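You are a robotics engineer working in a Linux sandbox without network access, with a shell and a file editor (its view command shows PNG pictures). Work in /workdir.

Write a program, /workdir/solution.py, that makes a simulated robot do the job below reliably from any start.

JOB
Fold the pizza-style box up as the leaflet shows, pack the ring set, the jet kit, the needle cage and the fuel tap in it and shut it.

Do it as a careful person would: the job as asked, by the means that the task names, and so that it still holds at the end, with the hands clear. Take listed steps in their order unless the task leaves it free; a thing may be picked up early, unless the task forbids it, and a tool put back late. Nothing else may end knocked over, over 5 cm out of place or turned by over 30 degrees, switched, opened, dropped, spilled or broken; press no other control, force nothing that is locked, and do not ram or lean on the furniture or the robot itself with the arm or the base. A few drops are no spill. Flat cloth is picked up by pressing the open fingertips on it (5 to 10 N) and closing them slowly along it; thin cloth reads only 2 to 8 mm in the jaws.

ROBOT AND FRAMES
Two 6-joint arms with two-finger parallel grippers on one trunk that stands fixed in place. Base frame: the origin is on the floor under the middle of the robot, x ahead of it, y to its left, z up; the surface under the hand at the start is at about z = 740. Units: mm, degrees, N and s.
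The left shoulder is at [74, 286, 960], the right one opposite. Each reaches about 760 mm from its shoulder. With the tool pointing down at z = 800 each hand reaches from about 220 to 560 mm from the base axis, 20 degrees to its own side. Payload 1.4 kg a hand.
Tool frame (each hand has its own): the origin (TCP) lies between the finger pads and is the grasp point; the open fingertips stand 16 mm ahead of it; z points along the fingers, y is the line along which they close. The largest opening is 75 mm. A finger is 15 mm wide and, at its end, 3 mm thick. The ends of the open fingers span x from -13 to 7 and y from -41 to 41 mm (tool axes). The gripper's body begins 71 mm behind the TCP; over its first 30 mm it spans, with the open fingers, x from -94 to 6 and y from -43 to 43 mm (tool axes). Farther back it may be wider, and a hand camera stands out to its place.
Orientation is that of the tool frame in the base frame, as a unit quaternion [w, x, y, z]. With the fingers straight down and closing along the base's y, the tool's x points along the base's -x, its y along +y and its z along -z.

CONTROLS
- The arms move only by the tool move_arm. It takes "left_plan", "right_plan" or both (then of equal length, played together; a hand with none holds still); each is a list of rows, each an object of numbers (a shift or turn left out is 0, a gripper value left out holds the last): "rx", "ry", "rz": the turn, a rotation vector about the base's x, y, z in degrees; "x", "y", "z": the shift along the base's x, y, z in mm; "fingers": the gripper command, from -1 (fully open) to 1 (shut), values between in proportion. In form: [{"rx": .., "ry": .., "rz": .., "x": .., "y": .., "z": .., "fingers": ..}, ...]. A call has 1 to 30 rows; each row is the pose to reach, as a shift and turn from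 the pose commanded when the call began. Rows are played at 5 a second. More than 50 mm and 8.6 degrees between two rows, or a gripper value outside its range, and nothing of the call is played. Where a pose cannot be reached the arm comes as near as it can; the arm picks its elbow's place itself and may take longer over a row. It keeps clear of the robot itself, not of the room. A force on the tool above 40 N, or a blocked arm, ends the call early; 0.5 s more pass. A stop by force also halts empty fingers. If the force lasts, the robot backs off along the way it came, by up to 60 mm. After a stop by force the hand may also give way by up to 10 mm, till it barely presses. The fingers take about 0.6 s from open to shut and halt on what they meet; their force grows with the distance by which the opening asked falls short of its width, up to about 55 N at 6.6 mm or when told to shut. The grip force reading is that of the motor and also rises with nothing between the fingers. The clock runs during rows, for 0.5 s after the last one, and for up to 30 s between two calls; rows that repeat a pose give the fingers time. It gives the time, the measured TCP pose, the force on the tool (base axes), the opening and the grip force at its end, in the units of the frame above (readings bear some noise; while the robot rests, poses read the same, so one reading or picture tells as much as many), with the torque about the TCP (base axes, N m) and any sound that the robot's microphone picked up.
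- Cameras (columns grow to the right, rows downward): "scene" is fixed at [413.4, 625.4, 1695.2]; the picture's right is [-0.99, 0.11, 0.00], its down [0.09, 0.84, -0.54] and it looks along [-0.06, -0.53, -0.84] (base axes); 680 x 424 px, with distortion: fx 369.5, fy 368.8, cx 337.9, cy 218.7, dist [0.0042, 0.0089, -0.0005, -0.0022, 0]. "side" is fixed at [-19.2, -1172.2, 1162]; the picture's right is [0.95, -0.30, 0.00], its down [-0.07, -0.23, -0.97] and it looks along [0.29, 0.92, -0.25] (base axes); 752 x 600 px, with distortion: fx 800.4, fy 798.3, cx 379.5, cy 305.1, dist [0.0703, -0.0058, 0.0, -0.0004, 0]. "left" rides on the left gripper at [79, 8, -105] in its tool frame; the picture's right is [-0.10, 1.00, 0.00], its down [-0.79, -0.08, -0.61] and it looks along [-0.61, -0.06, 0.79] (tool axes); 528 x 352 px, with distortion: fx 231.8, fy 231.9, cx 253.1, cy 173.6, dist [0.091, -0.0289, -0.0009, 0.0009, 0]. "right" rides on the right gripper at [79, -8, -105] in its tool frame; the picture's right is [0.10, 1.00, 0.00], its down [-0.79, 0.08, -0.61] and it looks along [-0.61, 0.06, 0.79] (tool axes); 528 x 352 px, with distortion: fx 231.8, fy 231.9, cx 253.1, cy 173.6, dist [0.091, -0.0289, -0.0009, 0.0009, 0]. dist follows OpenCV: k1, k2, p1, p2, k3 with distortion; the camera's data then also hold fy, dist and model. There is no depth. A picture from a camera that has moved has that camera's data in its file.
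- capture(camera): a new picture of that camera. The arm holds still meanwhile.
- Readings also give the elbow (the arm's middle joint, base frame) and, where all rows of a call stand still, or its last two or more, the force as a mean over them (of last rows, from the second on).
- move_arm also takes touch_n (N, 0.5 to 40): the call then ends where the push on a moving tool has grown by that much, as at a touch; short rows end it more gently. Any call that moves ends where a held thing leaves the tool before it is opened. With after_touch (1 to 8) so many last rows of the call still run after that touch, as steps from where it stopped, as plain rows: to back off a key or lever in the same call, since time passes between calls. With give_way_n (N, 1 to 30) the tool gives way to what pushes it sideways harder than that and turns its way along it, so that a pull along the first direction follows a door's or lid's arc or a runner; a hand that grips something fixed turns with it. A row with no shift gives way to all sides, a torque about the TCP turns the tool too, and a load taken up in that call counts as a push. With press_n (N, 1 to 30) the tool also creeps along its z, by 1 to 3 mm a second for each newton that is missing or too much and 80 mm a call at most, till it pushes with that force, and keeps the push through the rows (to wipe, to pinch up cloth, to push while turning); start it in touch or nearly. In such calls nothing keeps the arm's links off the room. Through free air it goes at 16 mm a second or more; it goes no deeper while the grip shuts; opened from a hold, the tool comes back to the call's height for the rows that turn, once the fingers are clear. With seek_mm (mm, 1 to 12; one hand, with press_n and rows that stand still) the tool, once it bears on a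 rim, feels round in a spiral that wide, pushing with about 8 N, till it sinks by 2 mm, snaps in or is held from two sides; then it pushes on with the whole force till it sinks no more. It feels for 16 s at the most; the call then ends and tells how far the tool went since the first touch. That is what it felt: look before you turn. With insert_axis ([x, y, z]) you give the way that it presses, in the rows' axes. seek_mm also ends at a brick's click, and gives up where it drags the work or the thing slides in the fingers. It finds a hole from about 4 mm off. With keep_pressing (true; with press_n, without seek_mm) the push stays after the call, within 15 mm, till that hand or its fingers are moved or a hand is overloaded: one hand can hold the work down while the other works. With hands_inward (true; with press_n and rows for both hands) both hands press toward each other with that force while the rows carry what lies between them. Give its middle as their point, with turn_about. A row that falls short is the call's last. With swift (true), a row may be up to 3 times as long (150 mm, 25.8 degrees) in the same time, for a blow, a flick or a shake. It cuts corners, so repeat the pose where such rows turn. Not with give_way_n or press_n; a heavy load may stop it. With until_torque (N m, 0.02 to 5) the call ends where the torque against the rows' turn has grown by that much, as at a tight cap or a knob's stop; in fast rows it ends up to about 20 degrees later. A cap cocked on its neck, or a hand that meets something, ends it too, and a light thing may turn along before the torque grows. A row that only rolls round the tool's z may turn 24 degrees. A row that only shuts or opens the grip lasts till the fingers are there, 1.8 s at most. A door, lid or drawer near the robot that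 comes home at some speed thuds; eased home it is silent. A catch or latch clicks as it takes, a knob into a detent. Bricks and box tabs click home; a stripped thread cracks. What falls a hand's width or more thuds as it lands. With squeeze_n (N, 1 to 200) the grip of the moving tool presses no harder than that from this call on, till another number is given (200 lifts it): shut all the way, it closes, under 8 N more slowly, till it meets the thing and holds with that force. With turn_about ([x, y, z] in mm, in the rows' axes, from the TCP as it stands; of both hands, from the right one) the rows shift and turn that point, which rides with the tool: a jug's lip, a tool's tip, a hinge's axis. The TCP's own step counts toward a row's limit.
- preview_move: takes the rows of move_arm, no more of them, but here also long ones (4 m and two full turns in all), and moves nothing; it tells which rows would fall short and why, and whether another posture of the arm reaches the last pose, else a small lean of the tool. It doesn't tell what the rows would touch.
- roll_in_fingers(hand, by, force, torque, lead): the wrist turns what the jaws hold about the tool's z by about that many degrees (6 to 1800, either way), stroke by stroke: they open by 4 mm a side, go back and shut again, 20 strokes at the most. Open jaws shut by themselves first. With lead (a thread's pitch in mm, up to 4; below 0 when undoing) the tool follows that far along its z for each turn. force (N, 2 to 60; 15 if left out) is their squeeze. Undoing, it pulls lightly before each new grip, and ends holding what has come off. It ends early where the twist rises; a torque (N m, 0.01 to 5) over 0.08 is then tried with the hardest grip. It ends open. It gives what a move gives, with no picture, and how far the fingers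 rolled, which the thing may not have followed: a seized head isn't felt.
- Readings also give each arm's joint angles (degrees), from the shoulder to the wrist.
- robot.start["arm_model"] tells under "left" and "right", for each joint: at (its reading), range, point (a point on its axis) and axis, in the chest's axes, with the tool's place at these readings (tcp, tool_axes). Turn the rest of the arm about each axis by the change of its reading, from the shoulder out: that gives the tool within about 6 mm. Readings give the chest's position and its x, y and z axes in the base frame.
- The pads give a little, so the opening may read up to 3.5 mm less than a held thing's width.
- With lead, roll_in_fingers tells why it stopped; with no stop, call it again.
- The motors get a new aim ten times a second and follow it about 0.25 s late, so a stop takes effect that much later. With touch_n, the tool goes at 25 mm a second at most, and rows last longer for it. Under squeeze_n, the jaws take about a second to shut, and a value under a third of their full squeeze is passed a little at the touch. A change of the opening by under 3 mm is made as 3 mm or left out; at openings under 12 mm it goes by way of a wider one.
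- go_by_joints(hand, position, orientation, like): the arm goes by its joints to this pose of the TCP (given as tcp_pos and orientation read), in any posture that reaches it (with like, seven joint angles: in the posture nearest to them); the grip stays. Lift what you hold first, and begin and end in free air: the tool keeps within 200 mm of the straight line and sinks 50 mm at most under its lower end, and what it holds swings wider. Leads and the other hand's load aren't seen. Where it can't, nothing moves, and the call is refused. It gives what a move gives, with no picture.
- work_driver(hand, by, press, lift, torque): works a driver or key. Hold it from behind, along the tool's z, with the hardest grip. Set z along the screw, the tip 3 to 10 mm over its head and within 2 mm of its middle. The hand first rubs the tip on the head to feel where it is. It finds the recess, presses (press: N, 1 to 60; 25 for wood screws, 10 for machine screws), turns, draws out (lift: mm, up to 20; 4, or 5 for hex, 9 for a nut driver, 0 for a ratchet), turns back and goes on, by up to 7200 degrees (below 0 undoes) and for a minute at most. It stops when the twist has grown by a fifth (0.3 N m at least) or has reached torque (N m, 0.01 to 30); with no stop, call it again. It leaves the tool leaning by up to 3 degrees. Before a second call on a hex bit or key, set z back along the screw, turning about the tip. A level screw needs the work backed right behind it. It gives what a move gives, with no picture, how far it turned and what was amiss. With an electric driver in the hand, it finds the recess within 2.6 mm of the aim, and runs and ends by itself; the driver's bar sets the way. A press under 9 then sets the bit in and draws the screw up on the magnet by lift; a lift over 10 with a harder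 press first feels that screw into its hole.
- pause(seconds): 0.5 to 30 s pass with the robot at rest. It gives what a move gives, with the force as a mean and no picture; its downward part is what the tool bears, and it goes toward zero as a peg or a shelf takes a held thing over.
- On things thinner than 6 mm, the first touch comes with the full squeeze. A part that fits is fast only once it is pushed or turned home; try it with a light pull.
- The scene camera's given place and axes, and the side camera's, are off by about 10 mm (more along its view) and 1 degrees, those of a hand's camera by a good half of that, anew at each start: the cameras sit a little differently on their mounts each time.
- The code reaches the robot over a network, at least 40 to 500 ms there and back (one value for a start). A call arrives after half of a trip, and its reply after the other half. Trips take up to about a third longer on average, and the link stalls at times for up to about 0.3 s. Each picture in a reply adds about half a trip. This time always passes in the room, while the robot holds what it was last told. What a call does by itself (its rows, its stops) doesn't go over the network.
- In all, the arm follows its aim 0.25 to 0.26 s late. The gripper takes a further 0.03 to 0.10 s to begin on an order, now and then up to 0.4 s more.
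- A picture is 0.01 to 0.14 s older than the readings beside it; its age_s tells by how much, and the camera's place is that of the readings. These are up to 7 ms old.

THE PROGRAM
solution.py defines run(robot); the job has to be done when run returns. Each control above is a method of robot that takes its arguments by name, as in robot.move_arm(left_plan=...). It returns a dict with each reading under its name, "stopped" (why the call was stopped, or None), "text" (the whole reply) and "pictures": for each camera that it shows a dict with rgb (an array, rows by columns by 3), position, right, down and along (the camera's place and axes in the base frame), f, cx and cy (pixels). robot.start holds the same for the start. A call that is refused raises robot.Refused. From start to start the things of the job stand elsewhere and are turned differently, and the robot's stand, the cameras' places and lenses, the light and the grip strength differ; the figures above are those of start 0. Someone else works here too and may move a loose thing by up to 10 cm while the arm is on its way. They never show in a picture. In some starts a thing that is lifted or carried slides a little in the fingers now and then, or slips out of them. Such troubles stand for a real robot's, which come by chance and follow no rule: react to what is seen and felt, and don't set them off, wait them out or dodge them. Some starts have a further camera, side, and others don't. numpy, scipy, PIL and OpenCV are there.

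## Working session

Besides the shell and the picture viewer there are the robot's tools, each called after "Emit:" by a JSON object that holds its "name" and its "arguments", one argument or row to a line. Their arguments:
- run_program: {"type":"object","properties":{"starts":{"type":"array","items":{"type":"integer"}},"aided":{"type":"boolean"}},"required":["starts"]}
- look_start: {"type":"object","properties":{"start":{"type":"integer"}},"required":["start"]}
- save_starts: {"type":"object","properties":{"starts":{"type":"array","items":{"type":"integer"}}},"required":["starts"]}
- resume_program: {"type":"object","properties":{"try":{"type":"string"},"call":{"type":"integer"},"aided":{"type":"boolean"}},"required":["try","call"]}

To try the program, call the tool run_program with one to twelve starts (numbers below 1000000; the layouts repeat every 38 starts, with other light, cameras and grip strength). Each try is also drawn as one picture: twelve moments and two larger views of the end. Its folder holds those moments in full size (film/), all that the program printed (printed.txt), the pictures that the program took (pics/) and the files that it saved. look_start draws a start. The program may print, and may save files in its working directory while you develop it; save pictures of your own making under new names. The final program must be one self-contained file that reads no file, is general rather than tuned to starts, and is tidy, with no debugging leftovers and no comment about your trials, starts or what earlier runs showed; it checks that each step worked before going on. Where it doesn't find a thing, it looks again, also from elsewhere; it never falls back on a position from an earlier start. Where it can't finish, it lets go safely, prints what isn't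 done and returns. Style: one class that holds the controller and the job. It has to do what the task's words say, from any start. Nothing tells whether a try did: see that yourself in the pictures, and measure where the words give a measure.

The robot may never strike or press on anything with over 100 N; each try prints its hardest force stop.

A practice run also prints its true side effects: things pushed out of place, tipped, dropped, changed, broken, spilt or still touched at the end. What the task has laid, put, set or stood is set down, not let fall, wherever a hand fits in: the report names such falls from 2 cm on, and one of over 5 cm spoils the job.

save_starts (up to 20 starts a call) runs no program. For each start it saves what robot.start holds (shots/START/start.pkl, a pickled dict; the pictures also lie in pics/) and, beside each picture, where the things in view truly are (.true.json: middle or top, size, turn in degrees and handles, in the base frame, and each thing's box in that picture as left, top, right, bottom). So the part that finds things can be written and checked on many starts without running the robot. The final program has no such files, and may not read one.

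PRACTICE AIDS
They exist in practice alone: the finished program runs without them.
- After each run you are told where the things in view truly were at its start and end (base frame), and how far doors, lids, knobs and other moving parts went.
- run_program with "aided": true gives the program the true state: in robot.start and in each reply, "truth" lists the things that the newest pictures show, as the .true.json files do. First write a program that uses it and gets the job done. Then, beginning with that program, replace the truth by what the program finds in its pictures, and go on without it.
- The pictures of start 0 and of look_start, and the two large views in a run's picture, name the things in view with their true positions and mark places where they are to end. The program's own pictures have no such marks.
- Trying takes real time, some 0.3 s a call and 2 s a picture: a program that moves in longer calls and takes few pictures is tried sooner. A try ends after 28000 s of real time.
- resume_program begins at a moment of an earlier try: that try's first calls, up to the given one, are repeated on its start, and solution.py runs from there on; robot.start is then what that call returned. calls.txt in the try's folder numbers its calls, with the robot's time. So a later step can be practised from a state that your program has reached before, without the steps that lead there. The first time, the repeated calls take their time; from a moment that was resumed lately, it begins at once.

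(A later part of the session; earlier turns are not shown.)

```bash
cd /workdir; cat src/c_control.py src/d_look.py
```

```text
# ---------------------------------------------------------------- the controller and the job

# What is estimated: the box's pose, each arm's joint and place errors, and the creases' angles.
BOX, PLACE = np.arange(6), np.array([0, 1, 5])
ERRORS = {"left": np.arange(6, 15), "right": np.arange(15, 24)}
ANGLE = {name: 24 + i for i, name in enumerate(CREASES)}
DOUBT = np.r_[30, 30, 0.3, 0.05, 0.05, 8, np.tile([1.2, 1.5, 1.5, 2.5, 2.5, 2.5, 2, 2, 2], 2), np.full(len(CREASES), 0.2)]


class Unfinished(Exception):
    """A step of the job could not be done."""


class BoxPacker:
    def __init__(self, robot):
        self.robot, self.reply = robot, robot.start
        self.state, self.cov = np.zeros(len(DOUBT)), np.diag(DOUBT ** 2)
        self.state[:3] = 400, 100, TABLE
        self.mount = {h: (CAMERA_AXES[h], vec(79, 8 * SIDE[h], -105)) for h in HANDS}
        self.sent = {h: self.reading(h) for h in HANDS}     # the pose last commanded
        self.aim = {h: self.joints(h) for h in HANDS}       # the joint readings last aimed at
        self.way = {h: np.zeros(6) for h in HANDS}          # the way each joint last went
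        self.load = {h: np.zeros(6) for h in HANDS}         # the push last asked for, and its place in the tool frame
        self.adrift = dict.fromkeys(HANDS, 0.0)             # the variance that a stop has left in the commanded joints
        self.holder = None                                  # the hand that holds the box still
        self.locked = False                                 # whether the front wall's tabs are home
        self.table = None                                   # the near edge and the right end of the table
        self.leaflet = np.zeros((0, 3))                     # points on the leaflet's face
        self.parts = {}                                     # where each part was last seen or set down
        self.blue = {}                                      # the table's hues in each camera

    # ------------------------------------------------------------ where things are

    def reading(self, hand):
        w, x, y, z = self.reply[hand + "_orientation"]
        return vec(*self.reply[hand + "_tcp_pos"]), Rotation.from_quat([x, y, z, w]).as_matrix()

    def joints(self, hand):
        return inverse(hand, *self.reading(hand))[0]

    def width(self, hand):
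        return self.reply[hand + "_width"]

    def box(self):
        return self.state[:3].copy(), rz(self.state[5]) @ ry(self.state[4]) @ rx(self.state[3])

    def angles(self):
        return {name: self.state[i] for name, i in ANGLE.items()}

    def arm(self, hand, q=None):
        """Like forward, but where the arm truly is when its joints read q."""
        error = self.state[ERRORS[hand]]
        p, R, places, axes = forward(hand, (self.joints(hand) - SLACK * self.way[hand] if q is None else q) + error[:6])
        return p + error[6:], R, places + error[6:], axes

    def pose(self, hand, q=None):
        """The tool's true pose in the box frame."""
        return self.in_box(*self.arm(hand, q)[:2])

    def in_box(self, p, R):
        """A pose of the base frame in the box frame."""
        origin, axes = self.box()
        return (p - origin) @ axes, axes.T @ R

    def solve(self, hand, p, R):
        """The joint readings for a true pose in the box frame, and their room."""
        (origin, axes), error = self.box(), self.state[ERRORS[hand]]
        q = inverse(hand, origin + axes @ p - error[6:], axes @ R)
        return q[0] - error[:6], q[1]

    def doubt(self, indices, spread):
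        self.cov[indices, indices] += np.square(spread)

    def expect(self, name, angle, spread):
        """Forgets what was known about a crease's angle."""
        i = ANGLE[name]
        self.state[i], self.cov[i], self.cov[:, i] = angle, 0, 0
        self.cov[i, i] = spread ** 2

    # ------------------------------------------------------------ moving

    def give(self, hand, q, load):
        """How far the joints yield to a push (box frame) at a place on the tool."""
        p, R, places, axes = forward(hand, q)
        return np.degrees(np.cross(axes, p + R @ load[3:] - places) @ (self.box()[1] @ load[:3]) / 1000 / STIFFNESS)

    def commands(self, hand, path, loads, rows):
        """The poses to command so that the soft joints, with their friction and the load, follow a path."""
        poses, last, way = [], self.joints(hand) - SLACK * self.way[hand], np.zeros(6)
        for i in range(rows):
            q, load = path[min(i, len(path) - 1)], loads[min(i, len(loads) - 1)]
            moves = abs(q - last) > 0.05
            way, last = np.where(moves, np.sign(q - last), way), np.where(moves, q, last)
            places, give = forward(hand, q)[2], self.give(hand, q, load)
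            burden = 0.022 * np.linalg.norm((places[3] + places[4] - 2 * places[1])[:2]) / 2 - give[1]
            command = q + SAG + (FRICTION + SLACK + vec(0, 0.1, 0, 0, 0, 0) * abs(burden)) * way + give
            poses.append(forward(hand, np.clip(command, LIMITS[:, 0] + 0.5, LIMITS[:, 1] - 0.5))[:2])
        self.aim[hand], self.load[hand], self.way[hand] = q, load, np.where(way != 0, way, self.way[hand])
        return poses

    def play(self, paths, widths={}, loads={}, rest=1, free=False, **options):
        """Plays paths of joint readings with their openings and loads; False if the robot cut them short."""
        rows, start = max(map(len, paths.values())) + rest, {h: self.joints(h) for h in paths}
        poses = {h: [self.sent[h]] + self.commands(h, path, np.atleast_2d(loads.get(h, self.load[h])), rows)
                 for h, path in paths.items()}
        steps = []
        for i in range(rows):
            moves = {h: (*P[i], P[i + 1][0] - P[i][0], turn_of(P[i + 1][1] @ P[i][1].T)) for h, P in poses.items()}
            n = 1 + int(max(max(np.linalg.norm(shift) / 49, np.linalg.norm(rot) / 8.5) for _, _, shift, rot in moves.values()))
            steps += [(i, {h: (p + shift * k / n, turn(rot * k / n) @ R) for h, (p, R, shift, rot) in moves.items()})
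                      for k in range(1, n + 1)]
        whole = True
        while steps and whole:
            part, steps, plans = steps[:30], steps[30:], {}
            for h in paths:
                (p0, R0), plans[h + "_plan"] = self.sent[h], []
                for i, step in part:
                    row = dict(zip(("x", "y", "z", "rx", "ry", "rz"), np.r_[step[h][0] - p0, turn_of(step[h][1] @ R0.T)].tolist()))
                    if widths.get(h) is not None:
                        row["fingers"] = float(np.clip(1 - 2 * np.take(widths[h], i, mode="clip") / OPEN, -1, 1))
                    plans[h + "_plan"].append(row)
                self.sent[h] = part[-1][1][h]
            self.reply = self.robot.move_arm(**plans, **options)
            for h in HANDS:
                if self.reply["stopped"] or any(key.startswith(h + " hand out of reach") for key in self.reply):
                    self.resume(h)
                    whole = False
        for h in paths:
            moved = np.minimum(abs(self.joints(h) - start[h]), 30)
            self.doubt(ERRORS[h][:6], np.sqrt(0.003 * moved + 0.0001 * moved ** 2) + np.minimum(moved, 0.3) * vec(2, 2, 2, 4, 4, 4) / 10)
            if free and whole and rest and self.adrift[h] > 0.01:
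                gain = self.adrift[h] / (self.adrift[h] + 0.05 + 0.1 * (moved.max() > 12))
                short = (self.aim[h] + SLACK * self.way[h] - self.joints(h)) * (moved > 0.1)
                self.sent[h] = forward(h, inverse(h, *self.sent[h])[0] - gain * short)[:2]
                self.adrift[h] *= 1 - gain
        return whole

    def follow(self, hand, poses, width=None, load=None, **options):
        """Moves one hand through poses in the box frame."""
        return self.play({hand: [self.nearest(hand, *pose) for pose in poses]}, {hand: width},
                         {} if load is None else {hand: load}, **options)

    def grip(self, hand, width, squeeze=200):
        """Moves the fingers alone and returns their opening."""
        self.reply = self.robot.move_arm(**{hand + "_plan": [{"fingers": 1 - 2 * width / OPEN}]}, squeeze_n=squeeze)
        if self.reply["stopped"]:
            self.resume(*HANDS)
        return self.width(hand)

    def resume(self, *hands):
        """Takes up the measured poses as the commanded ones, as the robot does after a stop."""
        for h in hands:
            self.sent[h], self.aim[h], self.adrift[h], self.load[h] = self.reading(h), self.joints(h), 4.0, np.zeros(6)

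    def steer(self, hand, poses, widths, loads, ends):
        """Like follow, but in parts that end at these rows; each part makes up for the lag that the last one left."""
        offset = np.zeros(3)
        for a, b in zip((0, *ends), (*ends, len(poses))):
            self.follow(hand, [(p + offset, R) for p, R in poses[a:b]], widths[a:b], loads[a:b])
            offset = np.clip(offset + 0.7 * (poses[b - 1][0] - self.pose(hand)[0]), -10, 10)

    def line(self, start, end, step=30):
        (p0, R0), (p, R) = start, end
        rot = turn_of(R @ R0.T)
        n = 1 + int(max(np.linalg.norm(p - p0), 5 * np.linalg.norm(rot)) / step)
        return [(p0 + (p - p0) * k / n, turn(rot * k / n) @ R0) for k in range(1, n + 1)]

    def go(self, hand, p, R, width=None, load=None, step=30, **options):
        return self.follow(hand, self.line(self.pose(hand, self.aim[hand]), (p, R), step), width, load, **options)

    def nearest(self, hand, p, R):
        """Joint readings that put the tool at p, leaning it outward from R as far as that needs."""
        q, room = self.solve(hand, p, R)
        if room > 0:
            return q
        level = self.box()[1].T @ forward(hand, q)[3][1]
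        tries = [self.solve(hand, p, turn(-level * lean) @ R) for lean in range(0, 61, 4)]
        return next((q for q, room in tries if room > 2), max(tries, key=lambda t: t[1])[0])

    # ------------------------------------------------------------ keeping clear

    def obstacles(self, angles={}, touched=()):
        """The raised panels, with these angles changed, and the parts: axes, shifts, bounds, rim points, and which may be touched."""
        blocks = []
        for i, (R, shift) in enumerate(zip(*frames({**self.angles(), **angles}))):
            rim = RIMS[i] @ R.T + shift
            if rim[:, 2].max() > 6:
                blocks.append((R, shift, LOW[i], HIGH[i], NAMES[i] in touched, rim))
        for name, place in self.parts.items():
            if name not in touched:
                (shift, R), corner = self.in_box(vec(*place[:2], TABLE), rz(place[2])), vec(*PARTS[name][0]) * (0.5, 0.5, 1)
                rim = np.array(list(product((-1, -0.5, 0, 0.5, 1), (-1, 0, 1), (1,)))) * corner @ R.T + shift
                blocks.append((R, shift, corner * (-1, -1, 0), corner, False, rim))
        *columns, rims = zip(*blocks, (np.eye(3), np.zeros(3), LOW[0] - 99 * UP, HIGH[0] - 99 * UP, False, -99 * UP[None]))
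        return (*map(np.array, columns), np.vstack(rims), np.repeat(columns[-1], [len(rim) for rim in rims]))

    def clearance(self, hand, q, width, obstacles):
        """The room round a hand to the table, the box and what stands near; the fingers' ends need less."""
        p, R = self.pose(hand, q)
        axes, shifts, low, high, touched, rims, rim_touched = obstacles
        own = hand_points(width)
        points, rims = own @ R.T + p, (rims - p) @ R
        room = (points[8:, 2] + np.interp(own[8:, 2], (-20, 10), (0, 12))).min()
        gaps = box_distance((points - shifts[:, None]) @ axes, low[:, None], high[:, None])
        for gap, z, touch in ((gaps, own[:, 2], touched[:, None]), (hand_distance(rims, width) - CARD / 2, rims[:, 2], rim_touched)):
            room = min(room, (gap + np.where(touch, np.interp(z, (-45, -15), (3, 25)), np.interp(z, (-30, 10), (-4, 0)))).min())
        centres, radii = balls(hand, q)
        room = min(room, (box_distance(centres, *CROSSBAR) - radii).min() - 12)
        return min(room, (cdist(self.leaflet, centres) - radii).min(initial=99) - 10)

    def rate(self, hand, poses, widths, obstacles):
        """How well a hand can take these poses: the least of its margins, counted up to what is ample, and its joints."""
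        path, worst = [], 12
        for pose in poses:
            q, room = self.solve(hand, *pose)
            path.append(q)
            worst = min(worst, room * 1.5 - 3)
            if worst <= 0:
                return worst, path
        for i, q in enumerate(path):
            worst = worst > 0 and min(worst, self.clearance(hand, q, np.take(widths, i, mode="clip"), obstacles[min(i, len(obstacles) - 1)]))
        return worst, path

    def route(self, hand, goal, height):
        """Joint path up to a height, across and down to the goal."""
        ends = []
        for q in (self.aim[hand], goal):
            p, R = self.pose(hand, q)
            n = int(np.ceil(max(0, height - p[2]) / 35))
            ends.append([q] + [self.nearest(hand, p + UP * (height - p[2]) * k / n, R) for k in range(1, n + 1)])
        a, b = ends[0][-1], ends[1][-1]
        (p0, R0), (p1, R1) = forward(hand, a)[:2], forward(hand, b)[:2]
        n = 1 + int(max(np.linalg.norm(p1 - p0) / 42, np.linalg.norm(turn_of(R1 @ R0.T)) / 7.5, abs(b - a).max() / 8))
        across = list(np.linspace(a, b, n + 1)[1:])
        return ends[0][1:] + across + ends[1][-2::-1], across[:-1]

    def park(self, hand):
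        pose = self.in_box(vec(300, 400 * SIDE[hand], TABLE + 190), ry(-15) @ DOWN)
        self.travel(hand, self.nearest(hand, *pose), rest=0, alone=True)

    def make_room(self, hand, path):
        """Parks the other hand if it is near this hand's path."""
        other = OTHER[hand]
        if min(gap_between(balls(hand, q), balls(other, self.aim[other])) for q in path) < 45:
            self.let_go()
            self.park(other)

    def travel(self, hand, goal, width=None, rest=2, alone=False, later=()):
        """Brings a hand to these joint readings over everything in the way, first parking the other hand if it is near."""
        if self.holder == hand:
            self.holder = None
        opening = self.width(hand) if width is None else width
        near = np.linalg.norm(self.pose(hand, goal)[0] - self.pose(hand)[0]) < 80 and abs(goal - self.aim[hand]).max() < 30
        best, obstacles = None, self.obstacles()
        for height in (0,) * bool(near) + (85, 120, 170, 230, 290):
            path, across = self.route(hand, goal, height)
            room = min([25] + [self.clearance(hand, q, max(opening, self.width(hand)), obstacles) for q in across])
            if best is None or room > best[0]:
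                best = room, path
            if room > 10:
                break
        path = best[1]
        if not alone and self.holder is None:
            self.make_room(hand, [*path, *later])
        widths = None if width is None else [self.width(hand)] * min(2, len(path) - 1) + [width]
        return self.play({hand: path}, {hand: widths}, {hand: np.zeros(6)}, rest=rest, free=True)

    # ------------------------------------------------------------ looking

    def capture(self, camera):
        return self.robot.capture(camera=camera)["pictures"][camera]

    def camera(self, hand):
        """A hand camera's true axes and place, and the axis and the pivot (none for a shift) of each of its errors."""
        p, R, places, axes = self.arm(hand)
        return R @ self.mount[hand][0], p + R @ self.mount[hand][1], [*zip(axes, places), *((a, None) for a in np.eye(3))]

    def panels(self):
        """The panels' axes and shifts in the base frame."""
        (origin, axes), (Rs, shifts) = self.box(), frames(self.angles())
        return axes @ Rs, origin + shifts @ axes.T

    def hidden(self, name, pic):
        """Where the hands and the arms stand in a picture."""
        R, c, _ = self.camera(name)
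        mask = own_hand_mask(pic, self.mount[name], self.width(name))
        for hand in (h for h in HANDS if h != name):
            p, tool, places, _ = self.arm(hand)
            points = hand_points(self.width(hand)) @ tool.T + p
            cube = np.array(list(product((-45, 45), repeat=3)))
            for lump in (points[:48], points[48:], *(np.vstack([a + cube, b + cube]) for a, b in zip(places[1:4], places[2:5]))):
                lump = lump[((lump - c) @ R)[:, 2] > 15]
                if len(lump) > 2:
                    cv2.fillConvexPoly(mask, cv2.convexHull(project(pic, lump, R, c).clip(-3000, 3000).astype(np.int32)), 1)
        return cv2.dilate(mask, np.ones((3, 3), np.uint8)).astype(np.float32)

    def match_edges(self, name, pic, layers, span):
        """Seeks each edge that should show within span pixels of its place."""
        (R, c, _), (axes, shifts), (warmth, light, mask) = self.camera(name), self.panels(), layers
        Rs, ts, on_crease = axes[EDGE_PANEL], shifts[EDGE_PANEL], EDGE_IS_CREASE
        from_above = ((c - ts) * Rs[:, :, 2]).sum(1) > CARD / 2
        way = np.einsum("nij,nj->ni", Rs[:, :, :2], EDGE_WAY)
        outward = np.cross(way, Rs[:, :, 2])
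        local = np.c_[EDGE_AT, CARD * from_above]
        points = np.einsum("nij,nj->ni", Rs, local) + ts
        u, depth = project(pic, points, R, c), (points - c) @ R
        along = unit(project(pic, points + way, R, c) - u + 1e-9)
        normal = along[:, ::-1] * (-1, 1)
        scale = ((project(pic, points + outward, R, c) - u) * normal).sum(1)
        normal, scale = normal * np.sign(scale)[:, None], abs(scale)
        due = (depth[:, 2] > 20) & (np.hypot(depth[:, 0], depth[:, 1]) < 1.5 * depth[:, 2]) & (scale > 0.12)
        due &= (u > 3).all(1) & (u < vec(*mask.shape[::-1]) - 4).all(1) & (sample(mask, u[:, None])[:, 0] < 0.5)
        due &= cast(axes, shifts, c, points - outward * 0.5)[1] > 0.985
        behind = cast(axes, shifts, c, points + outward * np.maximum(2.5, 2 / np.maximum(scale, 0.1))[:, None])[0]
        flat = np.r_[True, abs(self.state[24:]) < 12][EDGE_PANEL]
        due &= np.where(on_crease, flat & from_above & (span <= 8), behind < 0)
        at = np.arange(-span - 1, span + 1.1, 0.5)
        pixels = u[:, None] + normal[:, None] * at[:, None]
        profile, covered = sample(warmth, pixels), sample(mask, pixels) > 0.5
        offset, height = peaks((profile[:, :-4] - profile[:, 4:]) * ~covered[:, 2:-2], at[2:-2], span)
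        found = height > 12
        aside, groove = (normal * 3 * scale[:, None])[on_crease, None], 0
        for s in np.linspace(-4, 4, 5):
            line = pixels[on_crease, 2:-2] + (along * s * pic["f"] / depth[:, 2:])[on_crease, None]
            middle = (2 * sample(light, line) + sample(light, line + aside / 3) + sample(light, line - aside / 3)) / 4
            groove = groove + ((sample(light, line + aside) + sample(light, line - aside)) / 2 / (middle + 1) - 1) / 5
        offset[on_crease], height = peaks(groove, at[2:-2], span)
        found[on_crease] = (height > 0.02) & (height < 0.25) & ~covered[on_crease].any(1)
        keep = due & found
        return (EDGE_PANEL[keep], local[keep], (u + normal * offset[:, None])[keep], normal[keep],
                np.where(on_crease, 0.3, 1)[keep], np.bincount(EDGE_PANEL[due], minlength=len(NAMES)))

    def look(self, hand):
        return self.fit(hand, self.capture(hand))

    def approach(self, hand, p, R, width, later=()):
        """Brings a hand to a pose and looks; False if the box turns out to lie elsewhere."""
        self.travel(hand, self.nearest(hand, p, R), width, later=later)
        self.look(hand)
        return np.linalg.norm(self.pose(hand)[0] - p) < 30

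    def fit(self, name, pic, spans=(20, 12, 7, 4, 3)):
        """Fits the box's model to a picture, which corrects the box's pose, its angles and the camera's errors."""
        rgb = cv2.GaussianBlur(pic["rgb"].astype(np.float32), (0, 0), 0.7)
        layers = 1.3 * rgb[..., 0] - rgb[..., 2], rgb[..., 0] + rgb[..., 1], self.hidden(name, pic)
        before, prior = self.state.copy(), np.linalg.inv(self.cov)
        for span in spans:
            panel, local, found, normal, trust, due = self.match_edges(name, pic, layers, span)
            for _ in range(3):
                (R, c, errors), (axes, shifts), (origin, box) = self.camera(name), self.panels(), self.box()
                points = np.einsum("nij,nj->ni", axes[panel], local) + shifts[panel]
                u = project(pic, points, R, c)
                miss = ((u - found) * normal).sum(1)
                slope = np.stack([((project(pic, points + e / 10, R, c) - u) * normal).sum(1) * 10 for e in np.eye(3)], 1)

                def effect(axis, pivot):
                    return slope @ axis if pivot is None else np.radians((np.cross(axis, points - pivot) * slope).sum(1))

                J = np.zeros((len(miss), len(before)))
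                J[:, ERRORS[name]] = -np.array([effect(*error) for error in errors]).T
                J[:, BOX] = np.c_[slope, np.array([effect(axis, origin) for axis in (box[:, 0], box[:, 1], UP)]).T]
                for i, (_, middle, axis, _) in enumerate(list(PANELS.values())[1:]):
                    J[:, 24 + i] = CARRIED_BY[panel, i] * effect(axes[i + 1] @ (*axis, 0), axes[i + 1] @ (*middle, CARD / 2) + shifts[i + 1])
                weight = trust / (1 + (miss * 5 / span) ** 2) / max(1.2, span / 3) ** 2
                information = J.T @ (J * weight[:, None]) + prior
                self.state = self.state - np.linalg.solve(information, J.T @ (weight * miss) + prior @ (self.state - before))
        self.cov = np.linalg.inv((information + information.T) / 2)
        return np.bincount(panel[abs(miss) < 1.2], minlength=len(NAMES)), due

    def view(self, hand, pic):
        """A picture's hues less those of the table, where the hands hide it, and its camera."""
        tones, hidden = hues(cv2.GaussianBlur(pic["rgb"], (0, 0), 0.7)), self.hidden(hand, pic)
        table = (tones[..., 0] < -0.15) & (tones[..., 2] > 4) & (hidden < 0.5)
        if table.sum() > 15000 or hand not in self.blue:
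            self.blue[hand] = np.median(tones[table], 0)
        return pic, tones - self.blue[hand], hidden, *self.camera(hand)[:2]

    def find_box(self, views, turns):
        """Seeks the box's outline all over the table, at these turns from its last one."""
        step, start, best = 5, self.state[PLACE], (400, None)
        places = grid((-300, -900), (1100, 900), step)
        field = sum(shown * (2.0 * within(tones, BROWN) - 1) for tones, shown in (top_view(view, places, TABLE) for view in views))
        for swing in turns:
            self.state[5] = start[2] + swing
            mask, corner = shadow(self.outlines(), views[0][-1], TABLE, step)
            _, score, _, (column, row) = cv2.minMaxLoc(overlap(field, mask))
            if score > best[0]:
                best = score, start + (*(places[row, column] - corner), swing)
        self.state[PLACE] = start if best[1] is None else best[1]
        self.cov[PLACE], self.cov[:, PLACE] = 0, 0
        self.doubt(PLACE, (30, 30, 6))
        return best[1] is not None

    def spread(self, stance):
        """Brings both hands, open, to poses high over the table."""
        paths = {}
        for hand, (*place, roll) in zip(HANDS, stance):
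            q = inverse(hand, vec(*place), rz(roll) @ DOWN)[0]
            paths[hand] = list(np.linspace(self.aim[hand], q, 2 + int(abs(q - self.aim[hand]).max() / 7))[1:])
        self.play(paths, dict.fromkeys(HANDS, OPEN), dict.fromkeys(HANDS, np.zeros(6)), rest=2, free=True)

    def survey(self):
        """Finds the cameras' mounts, the blank, the table's edges, the leaflet and the parts."""
        views, found, fits = [], False, dict.fromkeys(HANDS, 0.5)
        for stance in STANCES:
            self.spread(stance)
            pics = {hand: self.capture(hand) for hand in HANDS}
            for hand in (h for h in HANDS if fits[h] < 0.75):
                mount, fit = camera_mount(pics[hand], hand, self.width(hand))
                if fit > fits[hand]:
                    self.mount[hand], fits[hand] = mount, fit
            found = found or self.find_box([self.view(hand, pics[hand]) for hand in HANDS], range(-80, 81, 4))
            for hand in HANDS:
                if found:
                    self.fit(hand, pics[hand], (28, 20, 12, 7, 4, 3))
                views.append(self.view(hand, pics[hand]))
            if found and len(views) > 2:
                self.map_table(views)
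                sightings = {name: max((find_part(view, name, self.table) for view in views), key=lambda s: s[1]) for name in PARTS}
                self.parts = {name: place for name, (place, score) in sightings.items() if score > 0.45}
                if min(score for _, score in sightings.values()) > SURE:
                    break
        if not found:
            raise Unfinished("find the blank")
        self.map_table(views)

    def outlines(self):
        """The panels' outlines in the base frame."""
        return [np.insert(outline, 2, 0, 1) @ R.T + shift for outline, R, shift in zip(OUTLINES, *self.panels())]

    def map_table(self, views):
        places = grid((100, -700), (900, 700), 5)
        seen, free, blank = np.zeros((3, *places.shape[:2]), np.uint8)
        for view in views:
            tones, shown = top_view(view, places, TABLE)
            seen |= shown
            free |= shown & within(tones, BLUE)
        for outline in self.outlines() + [footprint(name, place, 12) for name, place in self.parts.items()]:
            cv2.fillPoly(blank, [((outline[:, :2] - places[0, 0]) / 5).round().astype(np.int32)[:, ::-1]], 1)
        blank = cv2.dilate(blank, np.ones((3, 3), np.uint8))
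        top = cv2.morphologyEx(free, cv2.MORPH_OPEN, np.ones((9, 9), np.uint8))
        near = np.argmax(top.sum(1) > 30)
        self.table = places[near, np.argmax(top[near:near + 70].sum(0) > 15)]
        other = seen & (1 - (free | blank))
        other &= cv2.dilate(cv2.morphologyEx(other, cv2.MORPH_OPEN, np.ones((13, 19), np.uint8)), np.ones((7, 9), np.uint8))
        other[:near + 45] = 0
        foot = [places[np.argmax(column), j] for j, column in enumerate(other.T) if j % 4 == 0 and column.any()]
        self.leaflet = np.array([(x + 0.45 * h, y, TABLE + h) for x, y in foot if y > self.table[1] for h in range(0, 271, 30)]).reshape(-1, 3)
```

```bash
cd /workdir; cat src/e_fold.py src/g_front.py
```

```text
    # ------------------------------------------------------------ folding

    def choose(self, options, what):
        """The best of (score, option) pairs."""
        if not options:
            raise Unfinished(what)
        return max(options, key=lambda pair: pair[0])[1]

    def leanings(self, hand, p, leans=(0, 15, 30), rolls=range(-105, 106, 30), swings=(0,)):
        """Tool axes for a hand at p: leaning out along the arm, swung across it and rolled, each with a small cost."""
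        origin, axes = self.box()
        arm = origin + axes @ p - vec(60, 300 * SIDE[hand], 0)
        for lean, swing, roll in product(leans, swings, rolls):
            yield (axes.T @ rz(atan(arm[1], arm[0])) @ ry(-lean) @ rx(swing) @ rz(roll) @ DOWN,
                   (abs(lean) + abs(swing)) / 30 + abs(roll) / 100)

    def holds(self, hand, obstacles):
        """The ways in which a hand can hold the box still: score, balls where it is and where it is sent, and what to do."""
        found = []

        def add(score, q, load, action):
            centres, radii = (np.concatenate(part) for part in zip(balls(hand, q), balls(hand, q + self.give(hand, q, load))))
            if score > 0 and (box_distance(centres, *CROSSBAR) - radii).min() > 15:
                found.append((score, centres, radii, action))

        if self.locked:
            for grip in product((-1, 1), (-30, -15, 0, 15, 30), (-55, -25, 0, 25, 55)):
                score, path = self.rate(hand, [self.edge_grip("front wall", *grip, 93, 0)], 30, [self.obstacles({}, FRONT)])
                add(score / 2 - abs(grip[1]) / 15, path[0], np.zeros(6), partial(self.hold_wall, hand, grip))
        for spot in () if self.locked else product((-45, 0, 45), (-55, -20, 20, 55, 115, 170, 230), [CARD]):
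            for R, cost in self.leanings(hand, spot, swings=(-15, 0, 15)):
                tip = fingertip(R, -UP)
                score, path = self.rate(hand, [(spot - R @ tip, R)], 0, obstacles)
                add(score / 2 - cost - abs(spot[1]) / 100, path[0], np.r_[-UP * HOLD, tip], partial(self.hold_down, hand, vec(*spot), R))
        if self.holder == hand and (self.locked or self.rate(hand, [self.pose(hand, self.aim[hand])], 0, obstacles)[0] > 2):
            add(8, self.aim[hand], self.load[hand], lambda: True)
        return found

    def team(self, hand, strokes, obstacles, what):
        """Picks a hand's stroke from (score, joint path, plan) and sets the other hand to hold the box for it."""
        holds, pairs = self.holds(OTHER[hand], obstacles), []
        for score, path, plan in strokes if holds else ():
            scores, centres, radii = (np.array(part) for part in list(zip(*holds))[:3])
            own, size = (np.concatenate(part) for part in zip(*(balls(hand, q) for q in path)))
            gap = (cdist(centres.reshape(-1, 3), own) - size - radii.reshape(-1, 1)).reshape(len(holds), -1).min(1)
            total = score + scores + np.minimum(gap, 60) / 3 - 100 * (gap < 25)
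            if total.max() > -50:
                pairs.append((total.max(), (holds[total.argmax()][3], plan, gap[total.argmax()])))
        hold, plan, _ = self.choose(pairs, what)
        return plan if hold() else None

    def hold_down(self, hand, spot, R):
        """Presses the card on the table with shut fingers."""
        self.let_go()
        tip = fingertip(R, -UP)
        self.travel(hand, self.nearest(hand, spot - R @ tip + UP * 16, R), 0, rest=0)
        poses, loads = self.landing((spot - R @ tip, R), tip, HOLD, 16)
        self.follow(hand, poses, load=loads, rest=0)
        self.holder = hand
        return True

    def hold_wall(self, hand, grip):
        self.let_go()
        held = self.take_wall(hand, "front wall", grip, 20)
        self.holder = hand
        if not held:
            self.let_go()
        return held

    def landing(self, pose, at, force, height):
        """Poses and loads that set the tool down gently from a height and then press with a force."""
        heights, forces = np.arange(height - 6, 0, -5), [*np.arange(0, min(force, 4), 1.3), *np.arange(4, force, 4), force]
        return ([(pose[0] + UP * z, pose[1]) for z in heights] + [pose] * len(forces),
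                [np.r_[-UP * f, at] for f in [0] * len(heights) + forces])

    def let_go(self):
        """Lifts the hand that holds the box still."""
        if self.holder:
            hand, self.holder = self.holder, None
            p, R = self.pose(hand, self.aim[hand])
            if 2 < self.width(hand) < 20:
                self.grip(hand, 32)
            self.follow(hand, [(p + UP * z, R) for z in (0, 25, 40)], load=np.zeros(6), rest=0)

    def edge_grip(self, name, flip, lean, along, a, tilt, depth=12, angles={}):
        """The pose that holds a wall standing at this angle by its faces, with the tool tilted inward over its crease."""
        middle, axis, out, up = crease(name, angles)
        pointing = out * sin(tilt) - up * cos(tilt)
        closing = flip * np.cross(axis, pointing)
        R = np.c_[np.cross(closing, pointing), closing, pointing] @ ry(lean)
        tip = fingertip(R, pointing) * (1, 0, 1)
        return middle + axis * along + (out * cos(a) + up * sin(a)) * (STRADDLE[name][2] - depth) - R @ tip, R

    def ear_grip(self, name, flip, wall, a, lean=0):
        """The pose that holds an ear by its faces, for this angle of its wall and of the ear."""
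        middle, axis, out, up = crease(name, {PANELS[name][0]: wall})
        closing = flip * unit((up * cos(a) - out * sin(a)) * (1, 1, 0))
        return (middle + (out * cos(a) + up * sin(a)) * 38 + axis * np.sign(axis[2]) * 24,
                np.c_[np.cross(UP, closing), closing, -UP] @ ry(lean))

    def turn_ear(self, name, low, high, goes=5):
        """Grips an ear and turns it in well past its place, till it stays between two angles."""
        hand, wall, full = "right" if "front" in name else "left", PANELS[name][0], min((low + 13) / 0.6, 168)
        for go in range(goes + 1):
            slope, start, options = self.angles()[wall], self.angles()[name], []
            if low <= start <= high:
                return
            if go == goes:
                raise Unfinished(f"turn in the {name}")
            for end in (full, 130) if start < 55 else (full,) if start < low else (low - 22,):
                picks = np.linspace(start, end, 7)
                obstacles = [self.obstacles({name: a, wall: 88}, [name, wall]) for a in picks]
                for flip, lean in product((-1, 1), (-24, -12, 0, 12, 24)):
                    score, path = self.rate(hand, [self.ear_grip(name, flip, slope if a == start else 87, a, lean) for a in picks], 3, obstacles)
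                    if score > 0 and abs(np.diff(path, axis=0)).max() < 60:
                        cost = min(abs(path[0] - self.aim[hand]).max(), 60) / 20 + abs(lean) / 6 + (full - end) / 6
                        options.append((score - cost, path, (flip, lean, end, path)))
            plan = self.team(hand, options, obstacles[-1:], f"reach the {name}")
            if plan is None:
                continue
            flip, lean, end, path = plan
            p, R = self.ear_grip(name, flip, slope, start, lean)
            if not self.approach(hand, p + UP * 34, R, 34, path):
                continue
            slope, start = self.angles()[wall], self.angles()[name]
            p, R = self.ear_grip(name, flip, slope, start, lean)
            self.follow(hand, [(p + UP * z, R) for z in (26, 16, 7, 0)], free=True)
            self.grip(hand, 0, 30)
            angles = [*np.linspace(start, end, 2 + int(abs(end - start) / 8))[1:], end]
            self.follow(hand, [self.ear_grip(name, flip, 88, a, lean) for a in angles])
            rest = 0.6 * end - 5 if end > start else low + 6
            self.follow(hand, [self.ear_grip(name, flip, 89, a, lean) for a in np.linspace(end, rest, 2 + int(abs(end - rest) / 8))[1:]])
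            p, R = self.pose(hand)
            self.follow(hand, [(p + UP * z, R) for z in (0, 0, 0, 15, 35, 55)], [0, 26], np.zeros(6), free=True, squeeze_n=200)
            self.doubt(PLACE, (3, 3, 1))
            self.expect(name, rest - 4, 10)
            self.expect(wall, max(slope, 80), 6)
            self.look(hand)

    def take_wall(self, hand, name, grip, squeeze):
        """Comes down over a raised wall's edge and grips it."""
        def pose():
            a = self.angles()[name]
            return self.edge_grip(name, *grip, a, np.clip(a - 90, -10, 0))

        if not self.approach(hand, pose()[0] + UP * 35, pose()[1], 34):
            return False
        p, R = pose()
        self.follow(hand, [(p - R[:, 2] * z, R) for z in (26, 16, 7, 0)], free=True)
        return self.grip(hand, 0, squeeze) > 1.2

    def slide(self, goal, goes=5):
        """Slides and turns the box to a place (x, y, turn in the base frame) by one of its raised sides."""
        def carried(pose, share):
            miss = (goal - self.state[PLACE]) * share
            return rz(miss[2]) @ pose[0] + self.box()[1].T @ vec(*miss[:2], 0), rz(miss[2]) @ pose[1]

        for _ in range(goes):
            if np.linalg.norm((goal - self.state[PLACE]) / (12, 18, 5)) < 1:
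                return
            options = []
            for name in (n for n in ("left side", "right side") if self.angles()[n] > 55):
                a = self.angles()[name]
                obstacles = [self.obstacles({}, [n for n in NAMES if name in lineage(n)]), self.obstacles(dict.fromkeys(CREASES, 0))]
                for hand, *grip in product(HANDS, (-1, 1), (-30, -15, 0, 15, 30), (-50, -25, 0, 25, 50)):
                    pose = self.edge_grip(name, *grip, a, np.clip(a - 90, -10, 0))
                    for share in (1, 0.6, 0.3):
                        score, path = self.rate(hand, [pose, carried(pose, share)], 30, obstacles)
                        if score > 2 and abs(path[1] - path[0]).max() < 120:
                            cost = abs(grip[1]) / 8 + abs(grip[2] - 25) / 30 + abs(path[0] - self.aim[hand]).max() / 30
                            options.append((score + 30 * share - cost, (hand, name, grip, share, path)))
                        if score > 2 or len(path) < 2:
                            break
            hand, name, grip, share, path = self.choose(options, "move the box")
            self.let_go()
            self.make_room(hand, path)
            if self.take_wall(hand, name, grip, 30):
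                p, R = self.pose(hand)
                end = carried((p + UP * 3, R), share)
                self.follow(hand, [(p + UP * 3, R)] + self.line((p + UP * 3, R), end, 20) + [(end[0] - UP * 3, end[1])], free=True)
                (p1, R1), (origin, axes) = self.pose(hand), self.box()
                swing = turn_of(R1 @ R.T)[2]
                self.state[PLACE] += (*(axes @ (p1 - rz(swing) @ p))[:2], swing)
            p, R = self.pose(hand)
            self.grip(hand, 30)
            self.follow(hand, [(p + UP * z, R) for z in (15, 35, 55)], free=True)
            self.doubt(PLACE, (6, 6, 3))
            self.doubt(ANGLE[name], 6)
            self.look(hand)
        raise Unfinished("move the box to where it can be folded")

    def straddle(self, name, flip, lean, along, start, end, tilt, style):
        """The poses, openings and angles by which one finger folds a panel while the other stands on the card inside its crease."""
        middle, axis, out, up = crease(name, self.angles())
        strip, ahead, length, _ = STRADDLE[name]

        def edge(a, reach=length):
            b = 0.6 * a + ahead
            return vec(strip * cos(b) + reach * cos(a) + 1.5 * sin(a), strip * sin(b) + reach * sin(a) - 1.5 * cos(a) - 1.5)

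        inner, first = (style[0], style[1]) if edge(start)[1] < 8 else (52, 0)
        inner = min(inner, OPEN - 5.5 - edge(start)[0])
        steps, inner = [(first, min(OPEN, inner + edge(start)[0] + (5.5 if first else OPEN)), inner, start)], inner - 3
        overlap, reach = min(22, (edge(start) + (inner, 0)) @ (-sin(first), cos(first))), None
        for a in np.linspace(start, end, 2 + int((end - start) / (6 if first else 8))):
            at = edge(a, reach or length) + (inner, 0)
            phi = atan(at[1], at[0])
            if a > tilt + 92 and start < 50:
                break
            if reach is None:
                phi = min(phi - np.degrees(np.arcsin(min(1, overlap / np.linalg.norm(at)))), first + a - start) if a < 90 else tilt
                if phi > tilt + 2 and start < 32:
                    break
                phi = min(phi, tilt, first + a - start)
                if a > phi + 90:
                    reach = length - at @ (-sin(phi), cos(phi)) / sin(a - phi)
                    at = edge(a, reach) + (inner, 0)
            steps.append((phi, at @ (cos(phi), sin(phi)), inner, a))
        poses = []
        for phi, width, inner, _ in steps:
            closing, pointing = -flip * (out * cos(phi) + up * sin(phi)), out * sin(phi) - up * cos(phi)
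            R = np.c_[np.cross(closing, pointing), closing, pointing] @ ry(lean)
            tip = fingertip(R, -up, width, flip) * (1, 0, 1) + (0, flip * width / 2, 0)
            poses.append((middle + axis * along - out * inner + up * (CARD / 2 + 3 * max(0, sin(phi))) - R @ tip, R))
        return poses, [step[1] for step in steps], [step[-1] for step in steps]

    def fold_flat(self, name, goal, goes=12):
        """Folds a panel that hangs on a flat one, in as many goes as it takes till it stays at the goal angle."""
        shares = {name: 0.6, "inner wall": 0.4} if name == "wall top" else {name: 1}
        end, moved = (goal + 9 * len(shares)) / 0.6, [n for n in NAMES if name in lineage(n)]
        for go in range(goes + 1):
            start, style = sum(self.angles()[n] for n in shares), self.style(name, go)
            if start > goal - 4:
                return
            if go == goes:
                raise Unfinished(f"fold the {name}")
            options, obstacles = [], {}
            for hand, flip, lean, along in product(HANDS, (-1, 1), (-20, -10, 0, 10, 20, 35), STRADDLE[name][3]):
                for tilt in (40, 33, 26):
                    poses, widths, angles = self.straddle(name, flip, lean, along, start, end, tilt, style)
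                    picks = 0, len(poses) // 2, -1
                    for a in (angles[i] for i in picks if angles[i] not in obstacles):
                        obstacles[a] = self.obstacles({n: a * share for n, share in shares.items()}, moved)
                    score, path = self.rate(hand, [poses[i] for i in picks], [widths[i] for i in picks], [obstacles[angles[i]] for i in picks])
                    if score > 0:
                        away = abs(path[0] - self.aim[hand]).max()
                        options.append((min(score, 8) + tilt / 3 - abs(lean) / 6 - abs(along) / 100 - min(away, 40) / 10, (hand, flip, lean, along, tilt)))
                        break
            hand, flip, lean, along, tilt = self.choose(options, f"reach the {name}")
            self.let_go()
            poses, widths, _ = self.straddle(name, flip, lean, along, start, end, tilt, style)
            p, R = poses[0]
            if np.linalg.norm(self.pose(hand)[0] - p - UP * 20) > 55 or start < 12 or np.linalg.norm(turn_of(self.pose(hand)[1] @ R.T)) > 8:
                if not self.approach(hand, p + UP * 16, R, widths[0], [self.solve(hand, *poses[-1])[0]]):
                    continue
            start = sum(self.angles()[n] for n in shares)
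            poses, widths, angles = self.straddle(name, flip, lean, along, start, end, tilt, style)
            tip, flat = fingertip(R, -UP) * (1, 0, 1), start < 12
            down, loads = self.lead_in(hand, *self.landing(poses[0], tip + (0, flip * (widths[0] / 7 if flat else 30), 0), 16, 16))
            press = [np.r_[-UP * PRESS, tip + (0, flip * w / 2, 0)] for w in widths[1:]]
            if start < 50:
                inward = np.r_[-crease(name, {})[2] * style[2] * flat, 0, 0, 0]
                self.follow(hand, down + [poses[1]] * 2, [widths[0]] * len(down) + [widths[1] - 2], loads + [loads[-1] + inward], rest=0)
                first = [np.r_[-UP * PRESS, tip + (0, flip * widths[1] * y, 0)] + inward for y in (style[3] if flat else (0.45, 0.45))]
                self.follow(hand, [poses[1]] * len(first) + poses[2:], 0, first + [load + inward for load in press[1:]], rest=0, squeeze_n=16)
            else:
                self.follow(hand, down + poses[1:2] + poses[1:], [OPEN] * len(down) + [w - 2 for w in widths[1:2] * 2 + widths[1:]],
                            loads + press[:1] + press, rest=2)
            (p, R), width = self.pose(hand), self.width(hand)
            opening = np.linspace(width, OPEN, 2 + int(max(0, OPEN - width) / 15))
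            back = [(p + R @ (0, flip * (width - w) / 2, 0), R) for w in (*opening[1:], OPEN)]
            press = [np.r_[-UP * 10, tip + (0, flip * w / 2, 0)] for w in (*opening[1:], OPEN)]
            rest = max(start, 0.6 * angles[-1] - 9 * len(shares))
            p, R = self.straddle(name, flip, lean, along, rest, max(end, rest + 10), tilt, style)[0][0]
            lifted = back[-1][0] + UP * 20, back[-1][1]
            self.follow(hand, back + [lifted] + self.line(lifted, (p + UP * (16 + 40 * sin(rest)), R), 40), opening + 3,
                        press + [np.zeros(6)], free=True, squeeze_n=200)
            self.doubt(PLACE, (5, 5, 1.5))
            for n, share in shares.items():
                self.expect(n, rest * share, 12)
            self.look(hand)
            self.note("GO", name, "style", style, "lean", lean, "from", round(start), "to", round(sum(self.angles()[n] for n in shares)))

    def style(self, name, go):
        return STYLES[go % len(STYLES)]

    def lead_in(self, hand, poses, loads):
        """Puts the way from where the hand is before these poses and loads."""
        here, (p, R) = self.pose(hand, self.aim[hand]), poses[0]
        if here[0][2] - p[2] < 12:
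            return poses, loads
        lead = [(vec(*p[:2], here[0][2] - 5), R)]
        lead += self.line(lead[0], (p + UP * 6, R), 16)
        return lead + poses, [np.zeros(6)] * len(lead) + loads

    def fork(self, flip, lean, along, s, z, tilt, width):
        """The pose whose leading fingertip stands s before the front wall's crease and z over it, with the other finger behind it."""
        middle, axis, out, up = crease("front wall", {})
        closing, pointing = flip * (up * sin(tilt) - out * cos(tilt)), -out * sin(tilt) - up * cos(tilt)
        R = np.c_[np.cross(closing, pointing), closing, pointing] @ ry(lean)
        tip = fingertip(R, pointing) * (1, 0, 1) + (0, flip * width / 2, 0)
        return (middle + axis * along + out * s + up * z - R @ tip, R), tip

    def rolling(self, wall, roll, tilt, gap, force, reach):
        """The fork's place, tilt, opening and push for these angles of the front wall and of what hangs on it."""
        top, way = wall + 0.6 * roll, wall + roll
        push = vec(-sin(way), cos(way))
        tip = 49 * vec(cos(wall), sin(wall)) + 6.8 * vec(cos(top), sin(top)) + reach * vec(cos(way), sin(way)) - push * CARD / 2
        behind = vec(cos(tilt), -sin(tilt))
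        tip += behind * np.interp(way - tilt, (100, 150), (3, 0))
        width = (gap + CARD / 2 - tip @ (sin(wall), -cos(wall))) / (behind @ (sin(wall), -cos(wall)))
        return (*tip, tilt, np.clip(width, 0, 65), *(push * force), wall, roll)

    def roll_front(self, goes=5):
        """Raises the front wall, lays its flaps over the ears and presses them down till their tabs click."""
        for _ in range(goes):
            for ear in ("left front ear", "right front ear") if self.angles()["front wall"] < 62 else ():
                self.turn_ear(ear, 70, 104)
            self.locked = self.roll_over()
            if self.locked:
                return
        raise Unfinished("lock the front wall")

    def roll_over(self):
        wall, bent = self.angles()["front wall"], self.angles()["wall top"] + self.angles()["inner wall"]
        if wall < 25:
            edge = 49 + 55 * cos(bent)
            steps = [(s, z, 48, 0, 0, 0, wall, bent) for s, z in ((edge + 12, 5.5), (edge, 5.5), (edge - 9, 6.5))]
            steps += [(*step[:3], step[3] * (step[-2] > 35), *step[4:]) for step in (
                self.rolling(*stage, 40) for stage in ((2, 30, 48, 30, 1), (15, 40, 48, 30, 1), (30, 43, 48, 30, 1), (45, 45, 47, 14, 1),
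                                                       (58, 46, 45, 8, 1), (70, 49, 42, 4, 1.5), (76, 58, 39, 0, 2), (78, 72, 36, 0, 2)))]
            steps.append(self.rolling(86, 86, 32, 0, 2, 32))
            ends, picks = (1, 3, 6, 8, 10), (0, 5, 8, -3, -1)
        else:
            first, last = (bent, 86) if bent < 86 else (bent - 12, bent - 12)
            steps = [self.rolling(wall - 8, bent - 12, 45, 14, 0, 37)]
            for share in np.linspace(0, 1, 7):
                steps.append(self.rolling(wall + (88 - wall) * share, *(np.interp(share, (0, 0.6, 1), values) for values in (
                    (first, last - 4, last), (45, 38, 32), (10, 0, 0), (0.5, 2, 2), (37, 35, 30)))))
            ends, picks = (1, 3, 5, 7), (0, 2, 5, -3, -1)
        steps += [(-26, 60, 35, 32, 0, 0, 90, 90), (-22, 46, 15, 31, 0, -4, 82, 115), (-20, 22, 0, 27, 0, -5, 88, 150)]
        picks = [steps[i] for i in picks]
        obstacles = [self.obstacles({"front wall": wall, "wall top": top / 2, "inner wall": top / 2}, FRONT) for *_, wall, top in picks]
        hand, options = "right", []
        for flip, lean, along in product((-1, 1), (-15, 0, 15), (44, 52, 60)):
            poses = [self.fork(flip, lean, flip * along, *step[:4])[0] for step in picks]
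            score, path = self.rate(hand, poses, [step[3] for step in picks], obstacles)
            heel, room = self.solve(hand, *self.fork(flip, HEEL_LEAN, flip * along, -9, 16, 0, 10)[0])
            if min(score, room) > 0:
                options.append((score + min(room, 10) - abs(lean) / 5 - abs(along - 56) / 4, path + [heel], (flip, lean, flip * along)))
        grip = self.team(hand, options, obstacles[-1:], "reach the front wall with both hands")
        poses, tips = zip(*(self.fork(*grip, *step[:4]) for step in steps))
        loads = [np.r_[0, -step[4], step[5], tip] for step, tip in zip(steps, tips)]
        widths = [step[3] for step in steps]
        p, R = poses[0]
        if not self.approach(hand, p - R[:, 2] * 25, R, widths[0]):
            return False
        self.steer(hand, poses[:-3], widths[:-3], loads[:-3], ends)
        clicked = False
        for push in (0, 2, 4, 6, 6, 6):
            rows = self.line(poses[-3], poses[-2], 35)[1:] + self.line(poses[-2], poses[-1], 25)
            self.follow(hand, rows, np.linspace(widths[-2], widths[-1], len(rows)), loads[-2], rest=0)
            self.follow(hand, [poses[-1]] * 2, None, loads[-1] - (0, 0, push, 0, 0, 0))
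            if self.pose(hand)[0][2] < 52:
                clicked = self.seat_front(hand, grip, poses[-1])
                break
            self.go(hand, *poses[-3], widths[-3], np.zeros(6), rest=2)
        p, R = self.fork(*grip, -10, 22, 0, 30)[0]
        self.follow(hand, self.line(self.pose(hand), (p + UP * 70, R)), 34, np.zeros(6), free=True)
        self.doubt(PLACE, (4, 4, 1.5))
        for name, angles in (("front wall", (53, 90)), ("wall top", (33, 90)), ("inner wall", (55, 89)), ("left front ear", (86, 90)),
                             ("right front ear", (86, 90)), ("left side", (79, 89)), ("right side", (79, 89))):
            self.expect(name, angles[clicked], 1.5 if clicked else 10)
        self.look(hand)
        return clicked

    def seat_front(self, hand, grip, start):
        """Presses the doubled wall down with the gripper's body while the fingers squeeze it; True if its tabs click."""
        end = self.fork(grip[0], HEEL_LEAN, grip[2], -9, 16, -2, 10)[0]
        self.follow(hand, self.line(start, (end[0] + UP * 10, end[1]), 30), [24, 21, 18, 16], np.zeros(6), free=True)
        self.follow(hand, [end] * 3, 16, np.zeros(6))
        clicks = 0
        for force in (24, 27, 28, 28):
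            self.follow(hand, [end] * 9, [15, 15, 15, 15, 8, 4, 4, 4, 11], [np.r_[-UP * min(f, force), HEEL] for f in (6, 12, 18, 24, 28)], rest=2)
            clicks += self.reply["text"].count("click")
            if clicks:
                break
        self.follow(hand, [end] * 4, 30, [np.r_[-UP * f, HEEL] for f in (20, 15, 7, 0)])
        return clicks > 0
```

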